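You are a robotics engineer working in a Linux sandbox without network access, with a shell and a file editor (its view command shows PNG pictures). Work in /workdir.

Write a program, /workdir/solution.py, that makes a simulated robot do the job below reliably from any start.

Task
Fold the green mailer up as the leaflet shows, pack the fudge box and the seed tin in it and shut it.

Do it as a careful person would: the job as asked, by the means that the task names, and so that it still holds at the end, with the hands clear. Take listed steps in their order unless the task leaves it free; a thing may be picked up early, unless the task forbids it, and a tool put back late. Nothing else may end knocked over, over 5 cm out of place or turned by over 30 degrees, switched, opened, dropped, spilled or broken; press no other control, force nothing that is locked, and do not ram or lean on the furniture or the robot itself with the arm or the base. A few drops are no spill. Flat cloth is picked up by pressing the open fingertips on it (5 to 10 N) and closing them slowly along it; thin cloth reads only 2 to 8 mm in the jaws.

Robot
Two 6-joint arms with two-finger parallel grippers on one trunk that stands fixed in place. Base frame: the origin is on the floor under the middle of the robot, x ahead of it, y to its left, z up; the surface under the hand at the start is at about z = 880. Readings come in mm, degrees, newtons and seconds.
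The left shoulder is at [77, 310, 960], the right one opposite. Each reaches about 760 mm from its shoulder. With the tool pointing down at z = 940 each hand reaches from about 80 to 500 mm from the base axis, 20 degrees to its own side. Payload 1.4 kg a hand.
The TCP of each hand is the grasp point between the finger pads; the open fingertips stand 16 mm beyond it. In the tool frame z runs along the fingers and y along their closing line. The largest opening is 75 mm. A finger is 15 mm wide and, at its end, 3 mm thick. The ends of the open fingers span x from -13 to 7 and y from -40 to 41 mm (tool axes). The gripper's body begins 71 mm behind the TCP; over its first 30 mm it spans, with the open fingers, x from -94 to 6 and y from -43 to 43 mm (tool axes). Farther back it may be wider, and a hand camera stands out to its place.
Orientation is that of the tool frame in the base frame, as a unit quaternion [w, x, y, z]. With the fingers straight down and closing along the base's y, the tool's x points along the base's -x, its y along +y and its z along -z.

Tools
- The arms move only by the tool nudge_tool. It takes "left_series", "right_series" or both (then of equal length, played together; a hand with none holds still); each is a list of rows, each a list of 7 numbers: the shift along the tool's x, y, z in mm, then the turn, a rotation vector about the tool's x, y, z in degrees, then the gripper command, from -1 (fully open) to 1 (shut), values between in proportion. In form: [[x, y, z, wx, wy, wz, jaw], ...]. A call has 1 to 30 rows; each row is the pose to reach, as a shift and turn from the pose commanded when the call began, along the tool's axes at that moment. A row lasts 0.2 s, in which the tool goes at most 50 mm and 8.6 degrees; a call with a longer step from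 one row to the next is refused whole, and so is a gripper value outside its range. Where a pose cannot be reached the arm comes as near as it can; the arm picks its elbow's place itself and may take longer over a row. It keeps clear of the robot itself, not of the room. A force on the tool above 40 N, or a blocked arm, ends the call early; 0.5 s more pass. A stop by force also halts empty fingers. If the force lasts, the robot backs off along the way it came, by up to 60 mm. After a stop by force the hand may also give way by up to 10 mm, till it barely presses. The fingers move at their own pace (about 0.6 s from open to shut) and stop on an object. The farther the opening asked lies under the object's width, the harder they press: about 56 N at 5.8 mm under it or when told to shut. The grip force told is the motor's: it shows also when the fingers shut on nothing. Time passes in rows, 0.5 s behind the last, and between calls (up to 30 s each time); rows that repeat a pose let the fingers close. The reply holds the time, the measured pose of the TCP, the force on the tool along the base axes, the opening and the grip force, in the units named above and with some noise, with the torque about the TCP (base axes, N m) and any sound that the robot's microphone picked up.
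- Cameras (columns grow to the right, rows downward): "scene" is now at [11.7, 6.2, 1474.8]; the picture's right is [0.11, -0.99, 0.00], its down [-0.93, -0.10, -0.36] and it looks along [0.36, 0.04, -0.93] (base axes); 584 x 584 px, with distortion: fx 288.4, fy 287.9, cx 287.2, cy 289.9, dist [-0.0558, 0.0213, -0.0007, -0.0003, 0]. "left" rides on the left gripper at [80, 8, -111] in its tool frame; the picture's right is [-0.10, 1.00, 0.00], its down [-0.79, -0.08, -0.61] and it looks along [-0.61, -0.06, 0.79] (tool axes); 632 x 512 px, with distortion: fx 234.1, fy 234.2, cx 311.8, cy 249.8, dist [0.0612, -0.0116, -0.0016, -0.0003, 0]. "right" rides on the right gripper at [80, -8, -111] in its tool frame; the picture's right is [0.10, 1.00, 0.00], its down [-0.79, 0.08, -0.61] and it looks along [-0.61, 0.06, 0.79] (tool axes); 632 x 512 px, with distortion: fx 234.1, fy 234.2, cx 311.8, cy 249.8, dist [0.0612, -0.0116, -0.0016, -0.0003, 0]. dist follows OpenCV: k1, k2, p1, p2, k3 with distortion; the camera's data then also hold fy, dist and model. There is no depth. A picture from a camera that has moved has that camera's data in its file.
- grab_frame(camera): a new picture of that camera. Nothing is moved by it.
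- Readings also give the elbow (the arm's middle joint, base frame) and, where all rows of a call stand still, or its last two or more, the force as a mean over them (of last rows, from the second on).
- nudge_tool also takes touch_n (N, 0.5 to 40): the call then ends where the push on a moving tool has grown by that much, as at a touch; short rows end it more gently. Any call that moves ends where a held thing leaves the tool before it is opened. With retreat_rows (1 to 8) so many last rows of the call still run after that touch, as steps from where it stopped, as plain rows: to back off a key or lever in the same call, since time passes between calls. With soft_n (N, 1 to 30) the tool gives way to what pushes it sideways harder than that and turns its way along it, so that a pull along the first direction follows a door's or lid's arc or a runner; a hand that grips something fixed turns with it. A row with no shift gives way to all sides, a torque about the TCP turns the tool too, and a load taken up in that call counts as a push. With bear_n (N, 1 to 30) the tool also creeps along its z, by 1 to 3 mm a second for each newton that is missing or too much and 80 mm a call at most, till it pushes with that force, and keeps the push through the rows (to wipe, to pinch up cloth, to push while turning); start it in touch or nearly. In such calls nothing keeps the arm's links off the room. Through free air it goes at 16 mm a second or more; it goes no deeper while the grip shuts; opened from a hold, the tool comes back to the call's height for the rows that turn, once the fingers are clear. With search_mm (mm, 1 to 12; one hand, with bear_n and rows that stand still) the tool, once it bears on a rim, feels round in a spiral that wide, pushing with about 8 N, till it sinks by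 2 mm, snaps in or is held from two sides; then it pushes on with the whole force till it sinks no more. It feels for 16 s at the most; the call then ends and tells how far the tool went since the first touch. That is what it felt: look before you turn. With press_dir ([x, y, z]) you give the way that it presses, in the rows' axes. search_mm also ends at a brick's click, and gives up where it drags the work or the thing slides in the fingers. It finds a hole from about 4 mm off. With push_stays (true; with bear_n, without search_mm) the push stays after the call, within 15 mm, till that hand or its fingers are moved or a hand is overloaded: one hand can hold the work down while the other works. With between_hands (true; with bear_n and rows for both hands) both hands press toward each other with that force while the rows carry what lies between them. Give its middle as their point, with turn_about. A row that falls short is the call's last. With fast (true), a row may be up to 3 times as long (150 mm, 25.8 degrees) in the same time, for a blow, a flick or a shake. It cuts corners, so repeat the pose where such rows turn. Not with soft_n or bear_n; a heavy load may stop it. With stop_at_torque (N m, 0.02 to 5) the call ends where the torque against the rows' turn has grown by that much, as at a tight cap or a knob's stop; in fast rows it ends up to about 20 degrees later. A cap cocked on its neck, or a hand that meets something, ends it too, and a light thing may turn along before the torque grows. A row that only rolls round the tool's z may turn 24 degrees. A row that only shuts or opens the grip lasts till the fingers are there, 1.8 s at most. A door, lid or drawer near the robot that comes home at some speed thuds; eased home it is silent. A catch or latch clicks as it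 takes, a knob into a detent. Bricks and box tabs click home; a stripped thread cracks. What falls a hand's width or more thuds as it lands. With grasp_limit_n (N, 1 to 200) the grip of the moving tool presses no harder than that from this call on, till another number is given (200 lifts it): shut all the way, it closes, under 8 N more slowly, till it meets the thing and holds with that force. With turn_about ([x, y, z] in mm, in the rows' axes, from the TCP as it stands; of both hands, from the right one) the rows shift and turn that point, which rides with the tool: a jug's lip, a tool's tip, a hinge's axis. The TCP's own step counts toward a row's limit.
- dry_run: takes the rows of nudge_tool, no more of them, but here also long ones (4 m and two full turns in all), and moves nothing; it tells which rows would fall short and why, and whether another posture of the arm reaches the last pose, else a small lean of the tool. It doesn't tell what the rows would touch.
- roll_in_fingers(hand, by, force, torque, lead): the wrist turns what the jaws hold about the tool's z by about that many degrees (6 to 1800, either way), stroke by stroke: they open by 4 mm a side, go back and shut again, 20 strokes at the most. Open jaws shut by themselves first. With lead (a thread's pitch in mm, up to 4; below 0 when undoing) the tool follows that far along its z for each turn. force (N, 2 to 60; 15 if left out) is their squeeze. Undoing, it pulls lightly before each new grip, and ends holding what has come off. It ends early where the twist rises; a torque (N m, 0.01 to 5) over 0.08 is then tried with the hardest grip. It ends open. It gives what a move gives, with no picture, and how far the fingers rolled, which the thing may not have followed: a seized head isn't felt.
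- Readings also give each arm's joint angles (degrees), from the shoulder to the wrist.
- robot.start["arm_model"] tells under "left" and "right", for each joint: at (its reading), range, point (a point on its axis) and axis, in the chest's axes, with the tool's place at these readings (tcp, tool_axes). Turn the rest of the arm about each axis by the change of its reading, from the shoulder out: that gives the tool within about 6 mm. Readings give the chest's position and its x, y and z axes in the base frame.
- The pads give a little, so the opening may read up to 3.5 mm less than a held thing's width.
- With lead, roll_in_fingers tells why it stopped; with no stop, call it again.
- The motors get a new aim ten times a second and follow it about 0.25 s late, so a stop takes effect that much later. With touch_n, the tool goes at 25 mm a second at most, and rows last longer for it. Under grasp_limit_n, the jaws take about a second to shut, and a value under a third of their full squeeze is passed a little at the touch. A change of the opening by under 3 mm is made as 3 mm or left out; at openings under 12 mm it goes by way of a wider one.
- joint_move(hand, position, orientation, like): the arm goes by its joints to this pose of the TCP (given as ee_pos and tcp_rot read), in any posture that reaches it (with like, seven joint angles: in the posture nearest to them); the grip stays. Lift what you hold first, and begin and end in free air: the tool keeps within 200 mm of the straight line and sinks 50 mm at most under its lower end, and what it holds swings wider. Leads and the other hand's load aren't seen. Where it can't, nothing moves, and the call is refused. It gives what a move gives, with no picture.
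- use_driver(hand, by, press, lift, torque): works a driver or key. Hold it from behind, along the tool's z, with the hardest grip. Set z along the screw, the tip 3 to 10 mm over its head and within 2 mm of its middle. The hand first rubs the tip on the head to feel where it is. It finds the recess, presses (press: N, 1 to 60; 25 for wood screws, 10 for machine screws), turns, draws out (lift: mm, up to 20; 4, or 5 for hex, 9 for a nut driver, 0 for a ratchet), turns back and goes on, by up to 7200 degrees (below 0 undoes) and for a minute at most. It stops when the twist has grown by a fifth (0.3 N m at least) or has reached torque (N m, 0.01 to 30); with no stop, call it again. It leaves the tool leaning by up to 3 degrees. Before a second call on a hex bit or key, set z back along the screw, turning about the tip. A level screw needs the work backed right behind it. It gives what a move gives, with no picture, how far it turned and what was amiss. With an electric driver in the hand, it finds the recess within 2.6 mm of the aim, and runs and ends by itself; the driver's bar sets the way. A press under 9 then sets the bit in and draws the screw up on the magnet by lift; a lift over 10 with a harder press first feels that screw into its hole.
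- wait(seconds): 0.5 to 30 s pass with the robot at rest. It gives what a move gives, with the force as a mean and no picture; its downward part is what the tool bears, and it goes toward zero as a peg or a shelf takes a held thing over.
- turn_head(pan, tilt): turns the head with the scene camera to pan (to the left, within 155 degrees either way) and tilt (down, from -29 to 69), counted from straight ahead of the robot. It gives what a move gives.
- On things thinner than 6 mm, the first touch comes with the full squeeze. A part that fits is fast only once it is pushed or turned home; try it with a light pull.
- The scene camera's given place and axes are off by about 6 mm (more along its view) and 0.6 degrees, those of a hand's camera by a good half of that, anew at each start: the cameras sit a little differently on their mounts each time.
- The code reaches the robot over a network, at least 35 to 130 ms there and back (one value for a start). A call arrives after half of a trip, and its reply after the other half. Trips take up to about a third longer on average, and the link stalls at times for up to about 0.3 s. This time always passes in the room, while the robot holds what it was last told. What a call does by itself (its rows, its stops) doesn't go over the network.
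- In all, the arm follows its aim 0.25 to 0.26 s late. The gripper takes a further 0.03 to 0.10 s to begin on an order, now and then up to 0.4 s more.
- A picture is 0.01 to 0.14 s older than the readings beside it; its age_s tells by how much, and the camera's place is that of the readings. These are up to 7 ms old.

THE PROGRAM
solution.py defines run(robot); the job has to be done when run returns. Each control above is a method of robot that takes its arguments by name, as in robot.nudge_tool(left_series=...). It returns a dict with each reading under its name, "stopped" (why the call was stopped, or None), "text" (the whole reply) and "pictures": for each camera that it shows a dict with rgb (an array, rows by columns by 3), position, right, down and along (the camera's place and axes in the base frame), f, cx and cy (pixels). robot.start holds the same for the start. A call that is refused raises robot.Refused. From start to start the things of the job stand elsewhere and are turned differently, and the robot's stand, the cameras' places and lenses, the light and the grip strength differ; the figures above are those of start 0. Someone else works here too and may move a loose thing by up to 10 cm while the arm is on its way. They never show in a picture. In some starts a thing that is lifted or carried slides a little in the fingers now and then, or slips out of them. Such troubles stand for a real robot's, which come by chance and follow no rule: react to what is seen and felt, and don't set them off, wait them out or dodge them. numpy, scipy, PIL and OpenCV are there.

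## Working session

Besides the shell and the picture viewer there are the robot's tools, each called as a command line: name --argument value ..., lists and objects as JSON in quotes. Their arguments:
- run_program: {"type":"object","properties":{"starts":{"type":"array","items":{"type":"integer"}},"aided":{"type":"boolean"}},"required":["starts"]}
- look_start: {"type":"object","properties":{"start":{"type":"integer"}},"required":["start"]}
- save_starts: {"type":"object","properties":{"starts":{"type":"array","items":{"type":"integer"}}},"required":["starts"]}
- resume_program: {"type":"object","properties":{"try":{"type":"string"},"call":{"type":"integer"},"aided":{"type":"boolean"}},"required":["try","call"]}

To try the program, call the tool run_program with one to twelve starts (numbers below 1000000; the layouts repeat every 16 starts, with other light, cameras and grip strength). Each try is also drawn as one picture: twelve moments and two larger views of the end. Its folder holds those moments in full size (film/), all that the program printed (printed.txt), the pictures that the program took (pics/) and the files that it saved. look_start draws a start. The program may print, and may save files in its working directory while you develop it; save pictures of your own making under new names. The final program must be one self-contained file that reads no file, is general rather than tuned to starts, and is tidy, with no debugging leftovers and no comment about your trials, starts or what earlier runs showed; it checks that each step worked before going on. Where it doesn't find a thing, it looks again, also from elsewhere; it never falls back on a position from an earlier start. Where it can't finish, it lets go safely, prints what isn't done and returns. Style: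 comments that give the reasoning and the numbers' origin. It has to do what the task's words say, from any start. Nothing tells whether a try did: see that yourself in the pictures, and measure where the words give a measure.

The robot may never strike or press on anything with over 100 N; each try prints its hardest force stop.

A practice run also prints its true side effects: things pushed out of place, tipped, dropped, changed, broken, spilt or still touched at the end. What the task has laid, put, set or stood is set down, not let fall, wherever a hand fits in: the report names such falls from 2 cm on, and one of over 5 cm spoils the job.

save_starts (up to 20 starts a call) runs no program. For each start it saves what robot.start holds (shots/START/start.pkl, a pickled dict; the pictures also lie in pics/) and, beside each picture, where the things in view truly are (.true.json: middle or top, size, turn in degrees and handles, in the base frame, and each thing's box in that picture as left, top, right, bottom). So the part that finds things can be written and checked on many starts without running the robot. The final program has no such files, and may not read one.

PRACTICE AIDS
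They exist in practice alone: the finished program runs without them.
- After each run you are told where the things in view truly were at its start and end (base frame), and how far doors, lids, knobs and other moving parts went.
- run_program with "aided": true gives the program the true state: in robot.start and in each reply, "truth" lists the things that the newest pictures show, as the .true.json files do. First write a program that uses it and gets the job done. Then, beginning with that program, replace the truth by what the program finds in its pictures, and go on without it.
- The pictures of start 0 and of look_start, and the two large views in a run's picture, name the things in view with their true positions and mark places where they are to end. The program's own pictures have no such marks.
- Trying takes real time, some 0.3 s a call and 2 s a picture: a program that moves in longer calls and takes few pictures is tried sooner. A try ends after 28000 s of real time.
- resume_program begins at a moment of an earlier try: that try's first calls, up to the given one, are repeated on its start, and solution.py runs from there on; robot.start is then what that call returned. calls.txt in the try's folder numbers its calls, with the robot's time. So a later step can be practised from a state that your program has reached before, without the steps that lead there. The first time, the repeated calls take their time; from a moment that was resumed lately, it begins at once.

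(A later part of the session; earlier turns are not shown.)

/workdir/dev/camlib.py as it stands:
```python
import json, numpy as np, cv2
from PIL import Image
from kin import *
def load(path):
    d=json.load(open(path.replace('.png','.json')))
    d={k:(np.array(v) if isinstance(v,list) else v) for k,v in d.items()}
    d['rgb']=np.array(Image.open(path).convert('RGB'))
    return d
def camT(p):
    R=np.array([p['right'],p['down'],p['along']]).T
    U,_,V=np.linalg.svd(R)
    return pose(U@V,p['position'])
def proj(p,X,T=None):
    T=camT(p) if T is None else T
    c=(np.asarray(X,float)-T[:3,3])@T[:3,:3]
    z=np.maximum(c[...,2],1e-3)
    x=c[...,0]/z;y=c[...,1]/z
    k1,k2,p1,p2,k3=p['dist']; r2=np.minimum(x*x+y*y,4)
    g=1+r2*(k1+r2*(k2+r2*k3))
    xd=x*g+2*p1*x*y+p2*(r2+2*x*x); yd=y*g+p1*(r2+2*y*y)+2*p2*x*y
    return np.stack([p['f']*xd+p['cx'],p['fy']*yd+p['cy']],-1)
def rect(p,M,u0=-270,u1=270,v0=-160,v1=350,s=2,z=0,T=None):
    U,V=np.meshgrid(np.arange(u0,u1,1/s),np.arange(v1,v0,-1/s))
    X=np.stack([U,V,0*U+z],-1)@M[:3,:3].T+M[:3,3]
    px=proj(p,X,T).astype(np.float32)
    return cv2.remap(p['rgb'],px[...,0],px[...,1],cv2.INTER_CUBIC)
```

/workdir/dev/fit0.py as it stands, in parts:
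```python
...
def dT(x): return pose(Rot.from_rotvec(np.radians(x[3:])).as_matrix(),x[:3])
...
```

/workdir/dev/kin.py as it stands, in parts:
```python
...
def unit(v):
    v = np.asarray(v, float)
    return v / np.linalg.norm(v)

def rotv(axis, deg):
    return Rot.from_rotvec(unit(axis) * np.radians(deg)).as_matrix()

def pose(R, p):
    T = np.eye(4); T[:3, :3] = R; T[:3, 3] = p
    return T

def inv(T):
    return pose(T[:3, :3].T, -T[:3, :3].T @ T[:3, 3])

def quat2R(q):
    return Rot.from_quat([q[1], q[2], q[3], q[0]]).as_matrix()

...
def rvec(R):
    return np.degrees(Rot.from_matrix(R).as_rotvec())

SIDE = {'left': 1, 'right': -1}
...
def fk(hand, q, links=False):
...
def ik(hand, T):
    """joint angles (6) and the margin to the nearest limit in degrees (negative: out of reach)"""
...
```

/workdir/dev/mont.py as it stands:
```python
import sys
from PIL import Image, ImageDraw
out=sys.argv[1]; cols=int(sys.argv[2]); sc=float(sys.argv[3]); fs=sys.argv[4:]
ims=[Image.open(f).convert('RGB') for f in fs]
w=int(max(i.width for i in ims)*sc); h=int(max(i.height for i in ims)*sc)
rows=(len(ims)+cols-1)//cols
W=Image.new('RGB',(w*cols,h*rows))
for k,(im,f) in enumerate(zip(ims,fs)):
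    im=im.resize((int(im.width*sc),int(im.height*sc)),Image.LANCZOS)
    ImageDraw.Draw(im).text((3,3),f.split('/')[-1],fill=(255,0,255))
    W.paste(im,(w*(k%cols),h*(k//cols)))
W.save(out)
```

```bash
cd /workdir/dev; cat > fit1.py <<'EOF'
from fit0 import *
M,out=pickle.load(open('fit0.pkl','rb'))
def grav(h,q):
    T,P,A=fk(h,q,True)
    cs=[(P[1]+P[2])/2,(P[2]+P[3])/2,(P[3]+P[4])/2,P[5],(T@[-44,0,-90,1])[:3]]; ms=[1.4,1.0,0.45,0.4,0.7]; first=[1,2,3,4,5]
    tau=np.zeros(6)
    for c,m,f in zip(cs,ms,first):
        for j in range(f+1): tau[j]+=np.cross((c-P[j])/1000,[0,0,-9.81*m])@A[j]
    return tau
for hand in SIDE:
    D=[o for o in out if o[0]==hand]
    Q=[];C=[];G=[]
    for h,r,p,T,res,n in D:
        Tr=pose(quat2R(r[h+'_tcp_rot']),r[h+'_ee_pos']); C.append(inv(Tr)@camT(p))
    C0=pose(Rot.from_matrix([c[:3,:3] for c in C]).mean().as_matrix(),np.mean([c[:3,3] for c in C],0)); print(C0.round(4).tolist())
    for h,r,p,T,res,n in D:
        Q.append(ik(h,camT(p)@inv(C0))[0]); G.append(grav(h,Q[-1]))
    Q=np.array(Q);G=np.array(G); S=np.sign(np.diff(Q,axis=0,prepend=Q[:1]))
    def run(terms):
        sizes={'off':6,'cam':6,'grav':6,'back':6,'base':6,'gain':6,'sg':6,'sin':6,'cos':6}
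        pri={'off':[3]*6,'cam':[3,3,3,.4,.4,.4],'grav':[.5]*6,'back':[.5]*6,'base':[2,2,2,.5,.5,.5],'gain':[.02]*6,'sg':[.5]*6,'sin':[1]*6,'cos':[1]*6}
        def f(x,full=False):
            v={t:x[6*i:6*i+6] for i,t in enumerate(terms)}; z=np.zeros(6); res=[]
            for o,q,g,s in zip(D,Q,G,S):
                qq=q+v.get('off',z)+v.get('grav',z)*g+v.get('back',z)*s+v.get('gain',z)*(q-Q.mean(0))+v.get('sg',z)*np.tanh(g/0.05)+v.get('sin',z)*np.sin(np.radians(q))+v.get('cos',z)*np.cos(np.radians(q))
                B=pose(np.eye(3),[60,300*SIDE[hand],920])
                Tm=B@dT(v.get('base',z))@inv(B)@fk(hand,qq)
                Tt=o[3]@inv(C0@dT(v.get('cam',z)))
                d=inv(Tm)@Tt
                res.append([*(Tt[:3,3]-Tm[:3,3]),*(rvec(d[:3,:3])*3)])
            if full: return np.array(res),v
            return np.concatenate([np.ravel(res),0.5*x/np.concatenate([pri[t] for t in terms])])
        s=least_squares(f,np.zeros(6*len(terms))); res,v=f(s.x,True)
        print(hand,terms,'rms',np.sqrt((res**2).mean(0)))
        for t in v: print('     ',t,v[t]*(100 if t=='gain' else 1))
    for terms in [['off','cam'],['off','cam','grav'],['off','cam','back'],['off','cam','sg'],['off','cam','base'],['off','cam','gain'],['off','cam','grav','back','gain','sg']]: run(terms)
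EOF
python3 fit1.py
```

```text
[[-0.0975, -0.7872, -0.6089, 80.4043], [0.9952, -0.0768, -0.06, 7.6087], [0.0005, -0.6119, 0.791, -110.9912], [0.0, 0.0, 0.0, 1.0]]
left ['off', 'cam'] rms [0.99 1.01 1.24 0.48 0.72 0.38]
      off [-0.37  0.3  -0.19  0.1   0.85  2.45]
      cam [ 0.37  0.84  1.53 -0.18  0.34  0.18]
left ['off', 'cam', 'grav'] rms [0.75 0.9  1.07 0.43 0.68 0.37]
      off [-0.36 -0.11 -1.54  0.13  0.9   2.47]
      cam [ 0.53  0.69  2.   -0.19  0.32  0.18]
      grav [ 0.    0.04  0.3   0.22 -0.55  0.  ]
left ['off', 'cam', 'back'] rms [0.95 0.99 1.2  0.44 0.72 0.4 ]
      off [-0.36  0.32 -0.21  0.12  0.87  2.47]
      cam [ 0.38  0.78  1.57 -0.19  0.33  0.18]
      back [ 0.03 -0.03  0.01 -0.04  0.06 -0.04]
left ['off', 'cam', 'sg'] rms [0.9  0.96 1.24 0.48 0.73 0.38]
      off [-0.37  0.27 -0.24  0.19  0.86  2.46]
      cam [ 0.41  0.61  1.9  -0.2   0.34  0.19]
      sg [-0.    0.01 -0.01  0.11 -0.04  0.  ]
left ['off', 'cam', 'base'] rms [0.61 0.89 0.48 0.46 0.47 0.34]
      off [ 0.05  0.86 -0.06  0.03  0.29  2.86]
      cam [ 0.73  1.75  0.45 -0.27  0.38  0.19]
      base [ 2.26  2.52 -1.53  0.28 -0.88 -0.  ]
left ['off', 'cam', 'gain'] rms [0.98 1.02 1.05 0.5  0.63 0.38]
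      off [-0.37  0.23 -0.14  0.09  0.87  2.45]
      cam [ 0.31  0.69  1.75 -0.2   0.3   0.16]
      gain [ 0.14 -0.01 -0.48 -0.77  0.84 -0.08]
left ['off', 'cam', 'grav', 'back', 'gain', 'sg'] rms [0.71 0.79 0.88 0.45 0.54 0.4 ]
      off [-0.36  0.76 -1.87  0.14  0.84  2.47]
      cam [ 0.52  0.71  2.15 -0.21  0.3   0.16]
      grav [-0.   -0.08  0.39  0.21 -0.19  0.  ]
      back [ 0.07 -0.05  0.09  0.06  0.03 -0.01]
      gain [-0.33  1.47 -0.43 -0.77  1.54 -0.02]
      sg [ 0.    0.02 -0.05 -0.05  0.26  0.  ]
[[0.0976, -0.7874, -0.6087, 80.9518], [0.9952, 0.0769, 0.0601, -7.7999], [-0.0005, -0.6116, 0.7911, -111.6569], [0.0, 0.0, 0.0, 1.0]]
right ['off', 'cam'] rms [1.22 1.5  1.49 0.74 0.86 0.8 ]
      off [-0.34  0.22  1.21 -1.84 -1.43 -1.03]
      cam [-2.77 -0.09  1.85 -0.46 -0.08  0.1 ]
right ['off', 'cam', 'grav'] rms [0.98 1.29 1.46 0.6  0.96 0.72]
      off [-0.35 -0.28 -1.47 -2.04 -1.42 -1.01]
      cam [-2.55  0.2   2.14 -0.39 -0.09  0.07]
      grav [ 0.    0.02  0.62 -0.71  0.02  0.  ]
right ['off', 'cam', 'back'] rms [1.17 1.21 1.38 0.68 0.91 0.75]
      off [-0.33 -0.04  1.51 -2.04 -1.43 -1.01]
      cam [-2.76 -0.08  2.43 -0.4  -0.12  0.07]
      back [ 0.03 -0.04 -0.17  0.05 -0.05 -0.02]
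right ['off', 'cam', 'sg'] rms [1.2  1.49 1.49 0.73 0.89 0.8 ]
      off [-0.34  0.22  1.21 -1.87 -1.43 -1.03]
      cam [-2.78 -0.01  1.74 -0.46 -0.09  0.09]
      sg [ 0.    0.01  0.03 -0.04  0.01  0.  ]
right ['off', 'cam', 'base'] rms [0.45 0.68 0.35 0.3  0.33 0.38]
      off [-0.64  1.09 -0.48 -1.06 -2.32 -1.17]
      cam [-3.04 -0.22  2.9  -0.26 -0.16  0.  ]
      base [-4.31 -2.61 -2.11 -0.46 -0.96 -0.02]
right ['off', 'cam', 'gain'] rms [0.88 0.9  1.46 0.58 0.87 0.78]
      off [-0.37 -0.07  1.68 -2.17 -1.43 -1.04]
      cam [-2.52 -0.26  2.04 -0.4  -0.09  0.06]
      gain [ 1.07 -0.83 -1.27 -0.35  0.61 -0.16]
right ['off', 'cam', 'grav', 'back', 'gain', 'sg'] rms [0.85 0.83 1.29 0.62 0.86 0.72]
      off [-0.36 -2.69  2.04 -2.24 -1.41 -1.02]
      cam [-2.58 -0.35  2.38 -0.37 -0.1   0.05]
      grav [-0.    0.25 -0.08  0.01 -0.   -0.  ]
      back [-0.03  0.02 -0.07  0.   -0.06 -0.02]
      gain [ 1.2  -3.77 -0.83  0.56  1.14 -0.13]
      sg [ 0.   -0.07  0.06  0.14  0.09  0.  ]
```

```bash
cd /workdir/dev; cat > fing.py <<'EOF'
from fit0 import *
log=pickle.load(open('../runs/004_start0/log.pkl','rb'))
cal={'left':([0.05,0.86,-0.06,0.03,0.29,2.86],[0.73,1.75,0.45,-0.27,0.38,0.19],[2.26,2.52,-1.53,0.28,-0.88,0]),
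'right':([-0.64,1.09,-0.48,-1.06,-2.32,-1.17],[-3.04,-0.22,2.9,-0.26,-0.16,0],[-4.31,-2.61,-2.11,-0.46,-0.96,-0.02])}
def true(h,r):
    Tr=pose(quat2R(r[h+'_tcp_rot']),r[h+'_ee_pos']); B=pose(np.eye(3),[60,300*SIDE[h],920])
    return B@dT(cal[h][2])@inv(B)@fk(h,ik(h,Tr)[0]+cal[h][0]),Tr
V=[]
for k,r,g in log:
    if k in('look','own'):
        h='left' if k=='look' else 'right'; p=g['pictures'][h]
        Tt,Tr=true(h,r); C=Tt@inv(Tr)@camT(p)@dT(cal[h][1])
        V.append((k,p,inv(true('right',r)[0])@C,r['right_width']))
pickle.dump(V,open('fviews.pkl','wb'))
ims=[]
for k,p,C,w in V:
    if k!='look': continue
    print(C[:3,3],w)
    # resample on the plane through the TCP that faces the camera
    d=C[:3,3].copy(); d[2]=0; d=unit(d); e=np.cross([0,0,1],d)
    if abs(d[1])>0.75: Mp=np.array([[1,0,0,0],[0,0,1,np.sign(d[1])*w/2],[0,-1,0,0],[0,0,0,1.]])
    else: Mp=np.array([[0,0,1,0],[1,0,0,0],[0,-1,0,0],[0,0,0,1.]])
    im=rect(p,Mp,-110,110,-30,170,s=2.8,T=C).copy()
    im=(255*(im/255.)**0.6).astype(np.uint8)
    for u in range(-100,101,20): cv2.line(im,(int((u+110)*2.8),0),(int((u+110)*2.8),999),(255,0,0) if u==0 else (0,150,255),1)
    for v in range(-20,171,20): cv2.line(im,(0,int((170-v)*2.8)),(999,int((170-v)*2.8)),(255,0,0) if v==0 else (0,150,255),1)
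    ims.append(im)
Image.fromarray(np.vstack([np.hstack(ims[:3]),np.hstack(ims[3:])])).save('../v/a.png')
EOF
python3 fing.py
```

```text
[153.62 207.99 -80.99] 75.0
[154.31 208.23 -82.14] 0.0
[-100.18  237.52  -84.38] 0.0
[-100.27  238.29  -82.93] 75.0
[257.07 -28.5  -81.3 ] 75.0
[ 230.09 -117.54  -80.13] 0.0
```

View /workdir/v/a.png

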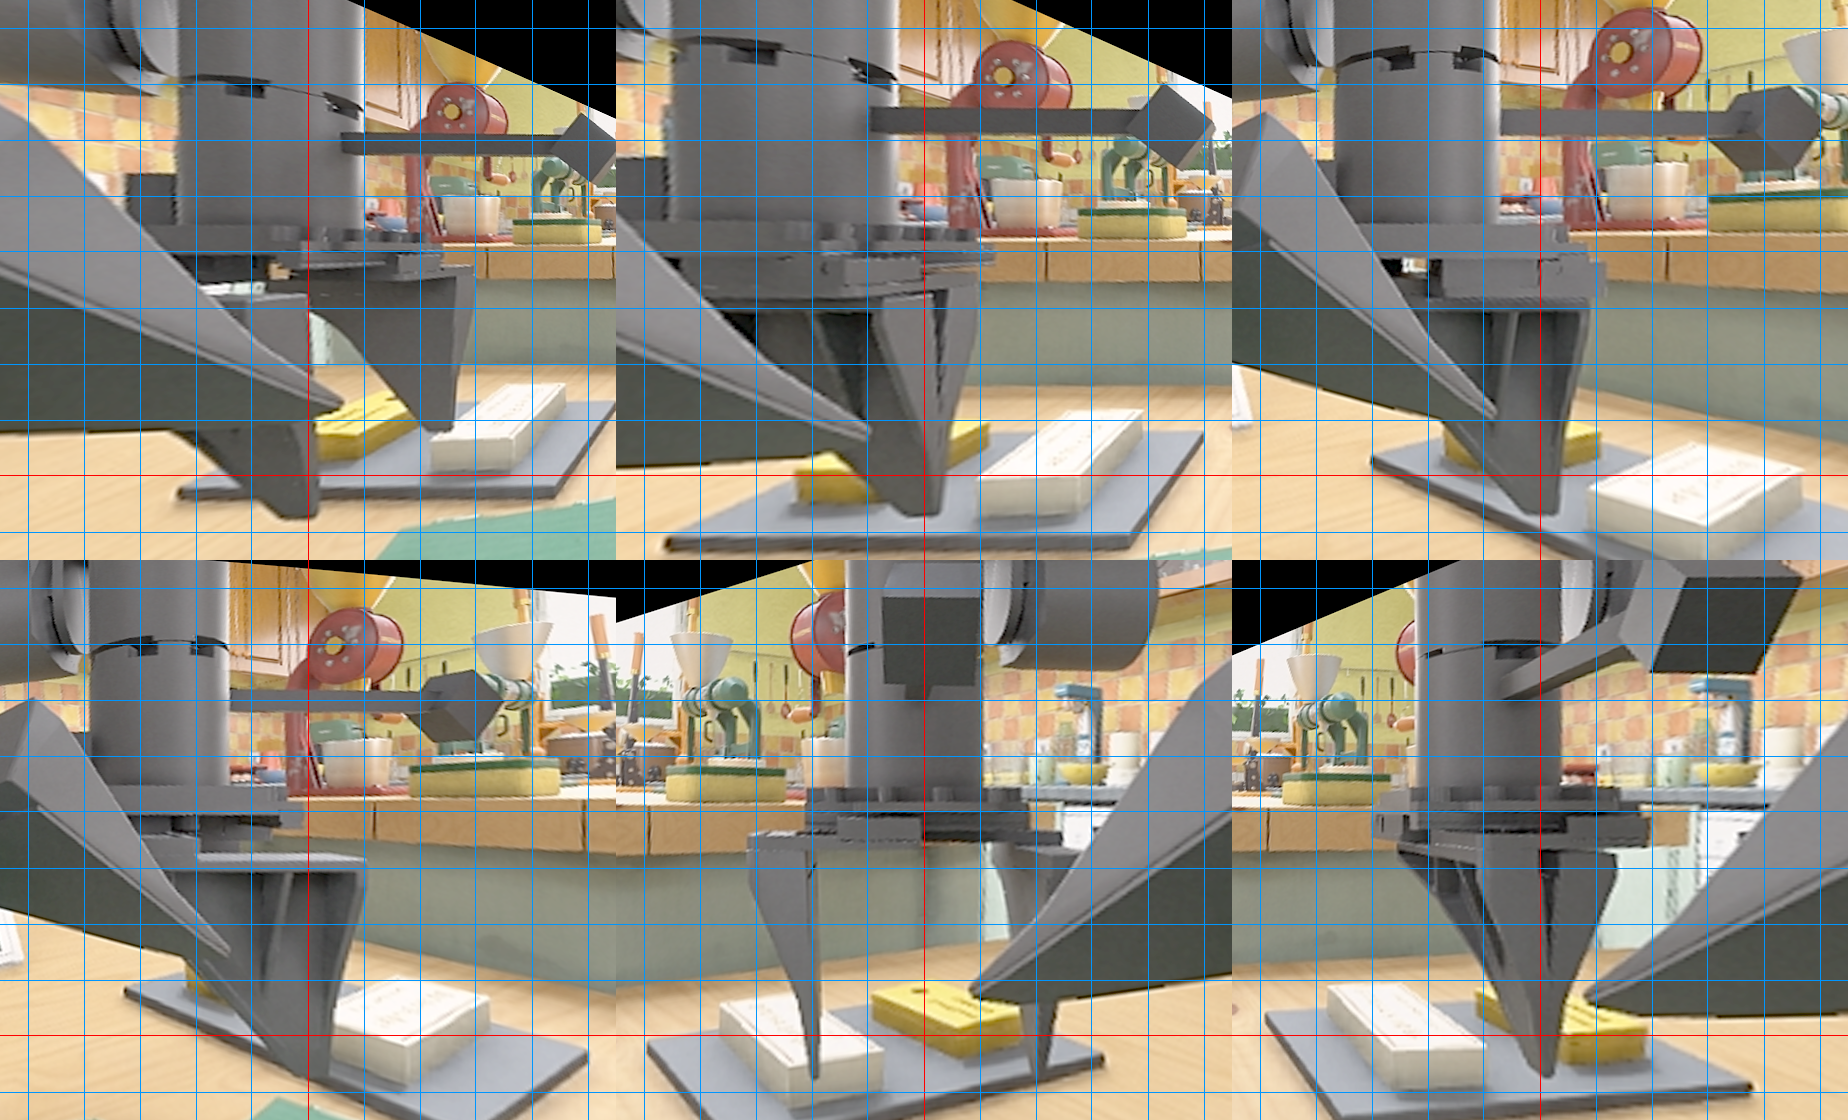

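```bash
cd /workdir/dev; python3 -c "
from camlib import *
M=pose(rotv([0,0,1],-90),[0,0,741])
ims=[]
for s in range(16):
    p=load(f'../shots/{s}/pics/000_scene.png')
    sc=0.3
    im=rect(p,M,-900,700,-100,1100,s=sc).copy()
    for u in range(-800,701,200): cv2.line(im,(int((u+900)*sc),0),(int((u+900)*sc),999),(255,0,0) if u==0 else (0,150,255),1)
    for v in range(0,1101,200): cv2.line(im,(0,int((1100-v)*sc)),(999,int((1100-v)*sc)),(255,0,0) if v==0 else (0,150,255),1)
    cv2.putText(im,str(s),(5,25),0,1,(255,0,255),2)
    ims.append(im)
Image.fromarray(np.vstack([np.hstack(ims[i:i+4]) for i in range(0,16,4)])).save('../v/a.png')
p=load('../shots/12/pics/000_scene.png');T=camT(p)
K=np.array([[p['f'],0,p['cx']],[0,p['fy'],p['cy']],[0,0,1]])
for px in [(75,464),(505,460),(95,346),(488,343)]:
    n=cv2.undistortPoints(np.array([[px]],float),K,p['dist'])[0,0]; d=T[:3,:3]@[*n,1]
    print(T[:3,3]+d*(893-T[2,3])/d[2])
"
```

```text
[-80.68062181 399.37387938 893.        ]
[ -78.84116483 -412.56191072  893.        ]
[143.47700261 422.68066273 893.        ]
[ 145.2941075  -446.98069496  893.        ]
```

View /workdir/v/a.png

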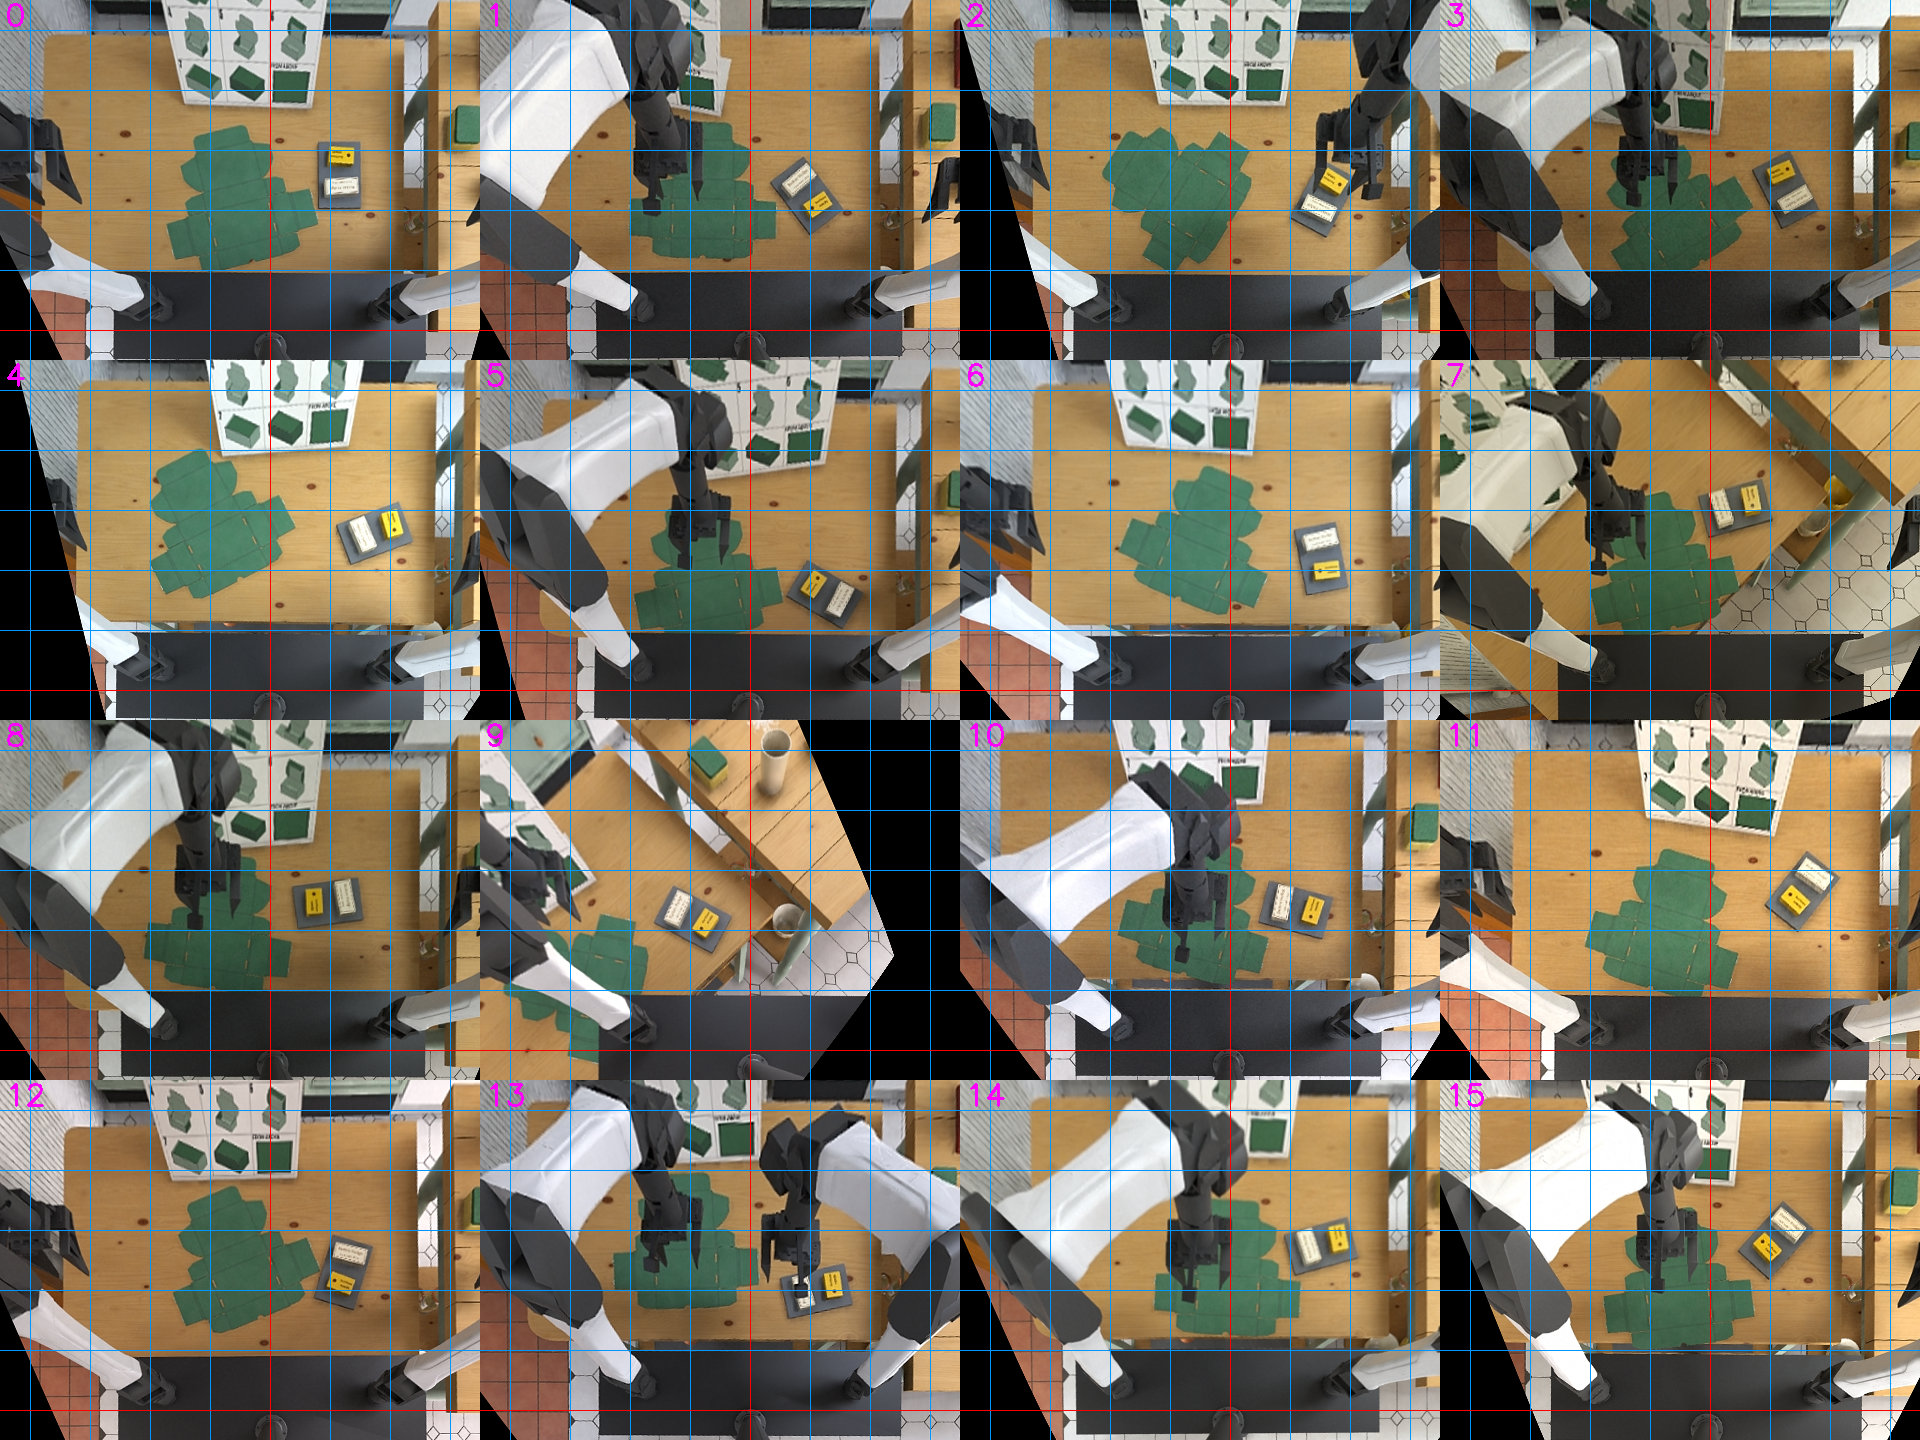

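```bash
cd /workdir/dev; cat > mot.py <<'EOF'

import time, pickle
np.set_printoptions(precision=1, suppress=True, linewidth=220)

def dT(x):
    return pose(Rot.from_rotvec(np.radians(x[3:])).as_matrix(), x[:3])

def tool(zdir, xhint):
    z = unit(zdir); x = unit(np.asarray(xhint, float) - z * (z @ xhint))
    return np.array([x, np.cross(z, x), z]).T

def between(A, B, t):
    return pose(A[:3, :3] @ Rot.from_rotvec(np.radians(rvec(A[:3, :3].T @ B[:3, :3])) * t).as_matrix(), A[:3, 3] + t * (B[:3, 3] - A[:3, 3]))

CAL0 = {'left': ([0.05,0.86,-0.06,0.03,0.29,2.86],[0.73,1.75,0.45,-0.27,0.38,0.19],[2.26,2.52,-1.53,0.28,-0.88,0]),
        'right': ([-0.64,1.09,-0.48,-1.06,-2.32,-1.17],[-3.04,-0.22,2.9,-0.26,-0.16,0],[-4.31,-2.61,-2.11,-0.46,-0.96,-0.02])}

class Bot:
    def __init__(s, robot, cal=CAL0):
        s.robot = robot; s.r = robot.start; s.cal = cal; s.n = 0; s.t0 = time.time(); s.ang = {}; s.truth = {}
        s.cmd = {h: s.reading(h) for h in SIDE}
        s.jaw = {h: 1 - 2 * min(s.r[h + '_width'], 75) / 75 for h in SIDE}
        s.note(s.r)
    def reading(s, h):
        return pose(quat2R(s.r[h + '_tcp_rot']), s.r[h + '_ee_pos'])
    def base(s, h):
        B = pose(np.eye(3), [60, 300 * SIDE[h], 920])
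        return B @ dT(s.cal[h][2]) @ inv(B)
    def true(s, h, Tr):
        return s.base(h) @ fk(h, ik(h, Tr)[0] + s.cal[h][0])
    def told(s, h, T):
        q, m = ik(h, inv(s.base(h)) @ T)
        if m < 0: print('   !! out of reach', h, q, m)
        return fk(h, q - s.cal[h][0])
    def aim(s, h): return s.true(h, s.cmd[h])
    def at(s, h): return s.true(h, s.reading(h))
    def note(s, r):
        s.fresh = {}
        for t in r.get('truth', []):
            s.truth[t['name']] = t
            if 'now' in t: s.ang[t['name'][13:]] = s.fresh[t['name'][13:]] = t['now']
    def call(s, name, **k):
        r = getattr(s.robot, name)(**k); s.n += 1; s.note(r)
        if 'left_ee_pos' in r: s.r = r
        return r
    def snap(s, *cams):
        return [s.call('grab_frame', camera=c)['pictures'][c] for c in cams]
    def rows(s, series, **opt):
        n = len(next(iter(series.values())))
        for i in range(0, n, 30):
            k = {}
            for h, ser in series.items():
                A = inv(s.cmd[h]); k[h + '_series'] = [[*map(float, (A @ T)[:3, 3]), *map(float, rvec((A @ T)[:3, :3])), float(j)] for T, j in ser[i:i + 30]]
            r = s.call('nudge_tool', **k, **opt)
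            extra = [l for l in r['text'].split('\n') if not l.startswith(('t:', 'left_', 'right_', 'chest', 'head')) and 'joints allow' not in l]
            if extra: print('   >>', extra)
            for h, ser in series.items():
                s.cmd[h], s.jaw[h] = ser[i:i + 30][-1]
                if r['stopped']: s.cmd[h] = s.reading(h)
            if r['stopped']: return r['stopped']
    def go(s, step=20, turn=7, hold=0, **kw):
        """kw: left=[waypoints], right=[...]; a waypoint is a true pose or (pose, jaw)."""
        paths = {h: kw.pop(h) for h in list(kw) if h in SIDE}
        series = {}
        for h, way in paths.items():
            A, j = s.aim(h), s.jaw[h]; ser = []
            for w in way:
                B, j = w if isinstance(w, tuple) else (w, j)
                n = int(max(1, np.ceil(np.linalg.norm(B[:3, 3] - A[:3, 3]) / step), np.ceil(np.linalg.norm(rvec(A[:3, :3].T @ B[:3, :3])) / turn)))
                ser += [(s.told(h, between(A, B, (i + 1) / n)), j) for i in range(n)]; A = B
            series[h] = ser
        n = max(map(len, series.values())) + hold
        for h in series: series[h] += [series[h][-1]] * (n - len(series[h]))
        return s.rows(series, **kw)
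    def say(s, label, M=np.eye(4)):
        Mi = inv(M); out = ''
        for h in SIDE:
            tip = lambda T: (Mi @ T @ [0, 0, 16, 1])[:3]
            out += f" {h[0]}:{tip(s.at(h))} d{tip(s.aim(h)) - tip(s.at(h))} F{Mi[:3, :3] @ s.r[h + '_force']} w{s.r[h + '_width']}"
        m = s.truth.get('green mailer', {})
        short = lambda n: ''.join(w[0] for w in n.split()).upper()
        print(f"[{s.n} {s.r['t']}s {time.time() - s.t0:.0f}] {label}{out}\n      M {m.get('centre')} {m.get('yaw')} {m.get('tilt')} " + ' '.join(f"{short(n)}={a:.0f}" for n, a in sorted(s.fresh.items()) if abs(a) > 0.5))

def tipped(R, p):
    return pose(R, np.asarray(p, float) - 16 * R[:, 2])
EOF
cat > e1.py <<'EOF'

def run(robot):
    b = Bot(robot)
    M = pose(rotv([0, 0, 1], -75.48), [352.28, 92.17, 740])
    def P(z, x, p): return M @ tipped(tool(z, x), p)
    zl, xl = [0.5, 0, -1], [0, -1., 0]
    zr, xr = [-0.3, 0.0, -1], [0, -1., 0]
    b.go(left=[(P(zl, xl, [-40, 30, 150]), 1)], right=[(b.aim('right') @ pose(np.eye(3), [0, 150, 0]), 1), P(zr, xr, [60, -140, 150])], step=35)
    b.go(left=[P(zl, xl, [-40, 30, 12])], right=[P(zr, xr, [60, -147, 12])], step=30); b.say('near', M)
    b.go(left=[P(zl, xl, [-40, 30, -7])], right=[P(zr, xr, [60, -147, -1])], step=4); b.say('down', M)
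    b.snap('scene', 'right'); b.say('snap', M)
    b.go(right=[P(zr, xr, [60, -133, -1])], step=3); b.say('edge', M)
    def arc(a, r): return [60, -66.5 - r * np.cos(np.radians(a)) - 7, r * np.sin(np.radians(a))]
    for a in [10, 20, 30, 45]:
        b.go(right=[P(zr, xr, arc(a, 60))], step=3); b.say(f'arc {a}', M)
        if a in (20, 45): b.snap('right')
    b.go(right=[P(zr, xr, [60, -150, 45])], step=8, hold=3); b.say('release', M)
    b.go(right=[P(zr, xr, [60, -150, 5]), P(zr, xr, [60, -100, 5])], step=8); b.say('under', M)
    b.snap('right')
    b.go(right=[P(zr, xr, [60, -90, 25]), P(zr, xr, [60, -74, 45])], step=8); b.say('90', M)
    b.go(right=[P(zr, xr, [60, -125, 25])], step=10, hold=3); b.say('release', M)
    for a in [110, 130, 150, 170]:
        way = [P(zr, xr, arc(c, 50) + np.array([0, 0, 3])) for c in range(80, a + 1, 10)]
        b.go(right=way, step=10); b.say(f'fold {a}', M)
        b.go(right=way[::-1] + [P(zr, xr, [60, -125, 45])], step=15, hold=3); b.say('release', M)
        b.call('wait', seconds=3); b.say('waited', M)
    b.snap('right', 'scene')
EOF
cat kin.py mot.py e1.py > ../solution.py
```

```text
(no output)
```

run_program --starts '[0]' --aided true

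```text
start 0: the program ran to its end; ended at 63 s after 31 calls; force stops 0; side effects: gift box is still touched; picture: runs/005_start0/film.png
truly, at the start (base frame, mm): green mailer middle [352.0, 92.0, 741.0], turned -76.0 degrees; fudge box middle [465.0, -228.0, 759.0], turned 94.0 degrees; green mailer inside top [356.0, 93.0, 743.0], turned -76.0 degrees; seed tin middle [565.0, -226.0, 758.0], turned 87.0 degrees; coffee bean beaker middle [390.0, -600.0, 920.0], turned 90.0 degrees; sponge middle [535.0, -505.0, 896.0]; green mailer left inner wall middle [299.0, 298.0, 741.0], turned to 0.0 degrees (shut 90.0, open 0.0); green mailer left wall top middle [308.0, 263.0, 741.0], turned to 0.0 degrees (shut 90.0, open 0.0); green mailer left outer wall middle [317.0, 229.0, 741.0], turned to 0.0 degrees (shut 90.0, open 0.0); green mailer left back ear middle [413.0, 247.0, 741.0], turned to 0.0 degrees (shut 90.0, open 0.0); green mailer left front ear middle [224.0, 198.0, 741.0], turned to -0.0 degrees (shut 90.0, open 0.0); green mailer left lid wing middle [513.0, 259.0, 741.0], turned to 0.0 degrees (shut 90.0, open 0.0); gift board middle [515.0, -227.0, 744.0], turned 91.0 degrees
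truly, at the end (base frame, mm): green mailer middle [352.0, 90.0, 741.0], turned -75.0 degrees; fudge box middle [465.0, -228.0, 759.0], turned 94.0 degrees; green mailer inside top [356.0, 91.0, 743.0], turned -75.0 degrees; seed tin middle [565.0, -226.0, 758.0], turned 87.0 degrees; green mailer back wall middle [448.0, 115.0, 741.0], turned to 0.0 degrees (shut 90.0, open 0.0); green mailer front wall middle [257.0, 66.0, 742.0], turned to 0.0 degrees (shut 90.0, open 0.0); green mailer left outer wall middle [317.0, 227.0, 742.0], turned to 0.0 degrees (shut 90.0, open 0.0); green mailer right front ear middle [292.0, -65.0, 742.0], turned to 0.0 degrees (shut 90.0, open 0.0); green mailer left back ear middle [413.0, 246.0, 742.0], turned to 0.0 degrees (shut 90.0, open 0.0); green mailer left wall top middle [308.0, 262.0, 742.0], turned to -0.0 degrees (shut 90.0, open 0.0); green mailer left front ear middle [224.0, 197.0, 742.0], turned to -0.0 degrees (shut 90.0, open 0.0); green mailer right outer wall middle [388.0, -46.0, 741.0], turned to 0.0 degrees (shut 90.0, open 0.0); green mailer left inner wall middle [299.0, 296.0, 742.0], turned to -0.0 degrees (shut 90.0, open 0.0); green mailer lid middle [543.0, 140.0, 741.0], turned to -0.0 degrees (shut 90.0, open 0.0); green mailer right wall top middle [397.0, -81.0, 742.0], turned to -0.0 degrees (shut 90.0, open 0.0); green mailer left lid wing middle [513.0, 258.0, 742.0], turned to 0.0 degrees (shut 90.0, open 0.0)
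truly, parts that move: green mailer left inner wall turns from 90 (shut) to 0 (open) degrees: 0 at the start, 0 to 0 on the way, -0 at the end; green mailer left wall top turns from 90 (shut) to 0 (open) degrees: 0 at the start, 0 to 0 on the way, -0 at the end; green mailer left outer wall turns from 90 (shut) to 0 (open) degrees: 0 at the start, 0 to 0 on the way, 0 at the end; green mailer left back ear turns from 90 (shut) to 0 (open) degrees: 0 at the start, 0 to 0 on the way, 0 at the end; green mailer left front ear turns from 90 (shut) to 0 (open) degrees: -0 at the start, -0 to -0 on the way, -0 at the end; green mailer left lid wing turns from 90 (shut) to 0 (open) degrees: 0 at the start, 0 to 0 on the way, 0 at the end; green mailer front wall turns from 90 (shut) to 0 (open) degrees: 0 at the start, 0 to 0 on the way, 0 at the end; green mailer right front ear turns from 90 (shut) to 0 (open) degrees: -0 at the start, -0 to -0 on the way, 0 at the end
0.0
      M [352.0, 91.0, 741.0] -75.0 0 
[17 24.5s 141] release l:[-39.   29.    1.2] d[-1.   1.  -8.2] F[-4.1  0.5 10. ] w0.0 r:[  61.  -126.2   27.8] d[-1.   1.2 -2.8] F[-1.4  3.1 -2. ] w0.0
      M [352.0, 91.0, 741.0] -75.0 0 
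[18 26.9s 153] fold 110 l:[-38.9  29.    1.2] d[-1.1  1.  -8.2] F[-3.8 -0.7  9.6] w0.0 r:[ 61.  -56.3  53.6] d[-1.  -0.1 -3.6] F[ 1.4 -4.   0.8] w0.0
      M [352.0, 91.0, 741.0] -75.0 0 
[19 29.5s 169] release l:[-38.9  29.    1.2] d[-1.1  1.  -8.2] F[-3.8 -0.2 10.1] w0.0 r:[  60.4 -126.2   47.1] d[-0.4  1.2 -2.1] F[-1.3  3.1 -0.2] w0.0
      M [352.0, 91.0, 741.0] -75.0 0 
[20 33.1s 189] waited l:[-38.9  29.    1.2] d[-1.1  1.  -8.2] F[-3.9 -0.6 10. ] w0.0 r:[  60.3 -126.3   47.2] d[-0.3  1.3 -2.2] F[-1.   2.5  0.1] w0.0
      M [352.0, 91.0, 741.0] -75.0 0 
[21 35.7s 205] fold 130 l:[-38.8  28.9   1.2] d[-1.2  1.1 -8.2] F[-3.8  0.3  9.2] w0.0 r:[ 60.5 -41.   45.5] d[-0.5 -0.3 -4.2] F[ 1.3 -4.1  1.1] w0.0
      M [352.0, 91.0, 741.0] -75.0 0 
[22 38.7s 224] release l:[-38.7  28.9   1.2] d[-1.3  1.1 -8.2] F[-4.5 -0.1 10. ] w0.0 r:[  60.9 -127.    46.8] d[-0.9  2.  -1.8] F[-2.1  3.1 -0.6] w0.0
      M [352.0, 91.0, 741.0] -75.0 0 
[23 42.2s 243] waited l:[-38.6  29.    1.2] d[-1.4  1.  -8.2] F[-4.3 -0.   9.1] w0.0 r:[  60.9 -127.    46.8] d[-0.9  2.  -1.8] F[-0.5  3.  -1.4] w0.0
      M [352.0, 91.0, 741.0] -75.0 0 
[24 45.2s 257] fold 150 l:[-38.6  29.    1.2] d[-1.4  1.  -8.2] F[-3.5  1.2  9. ] w0.0 r:[ 61.  -31.1  31.4] d[-1.   0.9 -3.4] F[ 2.1 -5.3  1.5] w0.0
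      M [352.0, 91.0, 741.0] -75.0 0 
[25 48.6s 277] release l:[-38.2  29.    1.1] d[-1.8  1.  -8.1] F[-3.5 -0.   9.4] w0.0 r:[  60.5 -126.7   48. ] d[-0.5  1.7 -3. ] F[-1.4  3.6 -0.5] w0.0
      M [352.0, 91.0, 741.0] -75.0 0 
[26 52.2s 299] waited l:[-38.2  29.    1.1] d[-1.8  1.  -8.1] F[-3.6  0.5  9.5] w0.0 r:[  60.6 -126.8   48. ] d[-0.6  1.8 -3. ] F[-1.   2.8 -1.3] w0.0
      M [352.0, 91.0, 741.0] -75.0 0 
[27 55.6s 320] fold 170 l:[-38.2  29.    1.1] d[-1.8  1.  -8.1] F[-4.1  1.2  8.6] w0.0 r:[ 60.6 -25.3  16.2] d[-0.6  1.1 -4.5] F[ 1.6 -4.6  0.6] w0.0
      M [352.0, 91.0, 741.0] -75.0 0 
[28 59.4s 341] release l:[-38.1  28.9   1.1] d[-1.9  1.1 -8.1] F[-3.5  0.6  9.3] w0.0 r:[  60.7 -126.8   47.5] d[-0.7  1.8 -2.5] F[-1.9  2.9 -0.9] w0.0
      M [352.0, 91.0, 741.0] -75.0 0 
[29 63.0s 361] waited l:[-38.   28.9   1.1] d[-2.   1.1 -8.1] F[-4.   1.2  8.2] w0.0 r:[  60.8 -126.9   47.5] d[-0.8  1.9 -2.5] F[-0.3  1.9 -1.2] w0.0
      M [352.0, 90.0, 741.0] -75.0 0
```

```bash
cd /workdir/runs/005_start0; grep -v "^      M" printed.txt | head -14 | cut -c1-200; cd pics; python3 ../../../dev/mont.py /workdir/v/a.png 3 0.8 $(ls *_right.png | tail -5) $(ls *_scene.png | sed -n 2p)
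```

```text
[2 5.3s 16] near l:[-41.   29.9  12.7] d[ 1.   0.1 -0.7] F[ 0.1 -0.2  2.3] w0.0 r:[  61.2 -146.7   12.3] d[-1.2 -0.3 -0.3] F[-0.2 -0.6  2.1] w0.0
   >> ["right hand out of reach, approached as far as the arm can: row 4 (row 4: the arm would meet the robot's body; short by 4.0 mm and 0.0 degrees)"]
[3 6.7s 22] down l:[-39.5  29.2   1. ] d[-0.5  0.8 -8. ] F[-6.6 -1.9 13.4] w0.0 r:[  60.8 -147.4    2.9] d[-0.8  0.4 -3.9] F[0.3 1.1 1.4] w0.0
[5 6.7s 26] snap l:[-39.5  29.2   1. ] d[-0.5  0.8 -8. ] F[-6.6 -1.9 13.4] w0.0 r:[  60.8 -147.4    2.9] d[-0.8  0.4 -3.9] F[0.3 1.1 1.4] w0.0
[6 8.5s 36] edge l:[-39.3  29.1   1.2] d[-0.7  0.9 -8.2] F[-5.  -0.2  9.8] w0.0 r:[  59.7 -133.3    3.3] d[ 0.3  0.3 -4.3] F[ 0.7 -2.5  1.3] w0.0
[7 9.8s 44] arc 10 l:[-39.3  29.1   1.2] d[-0.7  0.9 -8.2] F[-4.7  0.8 10.2] w0.0 r:[  60.8 -132.8   12.4] d[-0.8  0.2 -2. ] F[-1.3  2.2 -2.2] w0.0
[8 11.2s 52] arc 20 l:[-39.2  29.    1.2] d[-0.8  1.  -8.2] F[-5.4  0.4 10.5] w0.0 r:[  60.7 -130.6   22.4] d[-0.7  0.8 -1.9] F[-0.9 -0.1 -2.7] w0.0
[10 12.7s 63] arc 30 l:[-39.1  29.1   1.2] d[-0.9  0.9 -8.2] F[-4.1 -0.5 11.3] w0.0 r:[  61.1 -125.4   31.7] d[-1.1 -0.1 -1.7] F[-0.7 -0.6 -0.3] w0.0
[11 14.5s 75] arc 45 l:[-39.   29.1   1.2] d[-1.   0.9 -8.2] F[-4.6  0.1 10.3] w0.0 r:[  60.6 -115.6   44.8] d[-0.6 -0.3 -2.4] F[-0.6  1.5 -1.5] w0.0
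[13 16.8s 90] release l:[-39.   29.1   1.2] d[-1.   0.9 -8.2] F[-4.1  0.4 10.1] w0.0 r:[  61.3 -151.    47.8] d[-1.3  1.  -2.8] F[-0.5  2.9 -0.3] w0.0
[14 20.0s 110] under l:[-39.2  29.    1.2] d[-0.8  1.  -8.2] F[-4.4  0.6  9.8] w0.0 r:[ 59.8 -99.2   9.1] d[ 0.2 -0.8 -4.1] F[ 1.1 -3.5  1.5] w0.0
[16 22.1s 126] 90 l:[-39.   29.    1.2] d[-1.   1.  -8.2] F[-4.1  0.2 10.1] w0.0 r:[ 61.4 -74.6  46.9] d[-1.4  0.6 -1.9] F[-0.6 -0.7 -1.2] w0.0
[17 24.5s 141] release l:[-39.   29.    1.2] d[-1.   1.  -8.2] F[-4.1  0.5 10. ] w0.0 r:[  61.  -126.2   27.8] d[-1.   1.2 -2.8] F[-1.4  3.1 -2. ] w0.0
[18 26.9s 153] fold 110 l:[-38.9  29.    1.2] d[-1.1  1.  -8.2] F[-3.8 -0.7  9.6] w0.0 r:[ 61.  -56.3  53.6] d[-1.  -0.1 -3.6] F[ 1.4 -4.   0.8] w0.0
```

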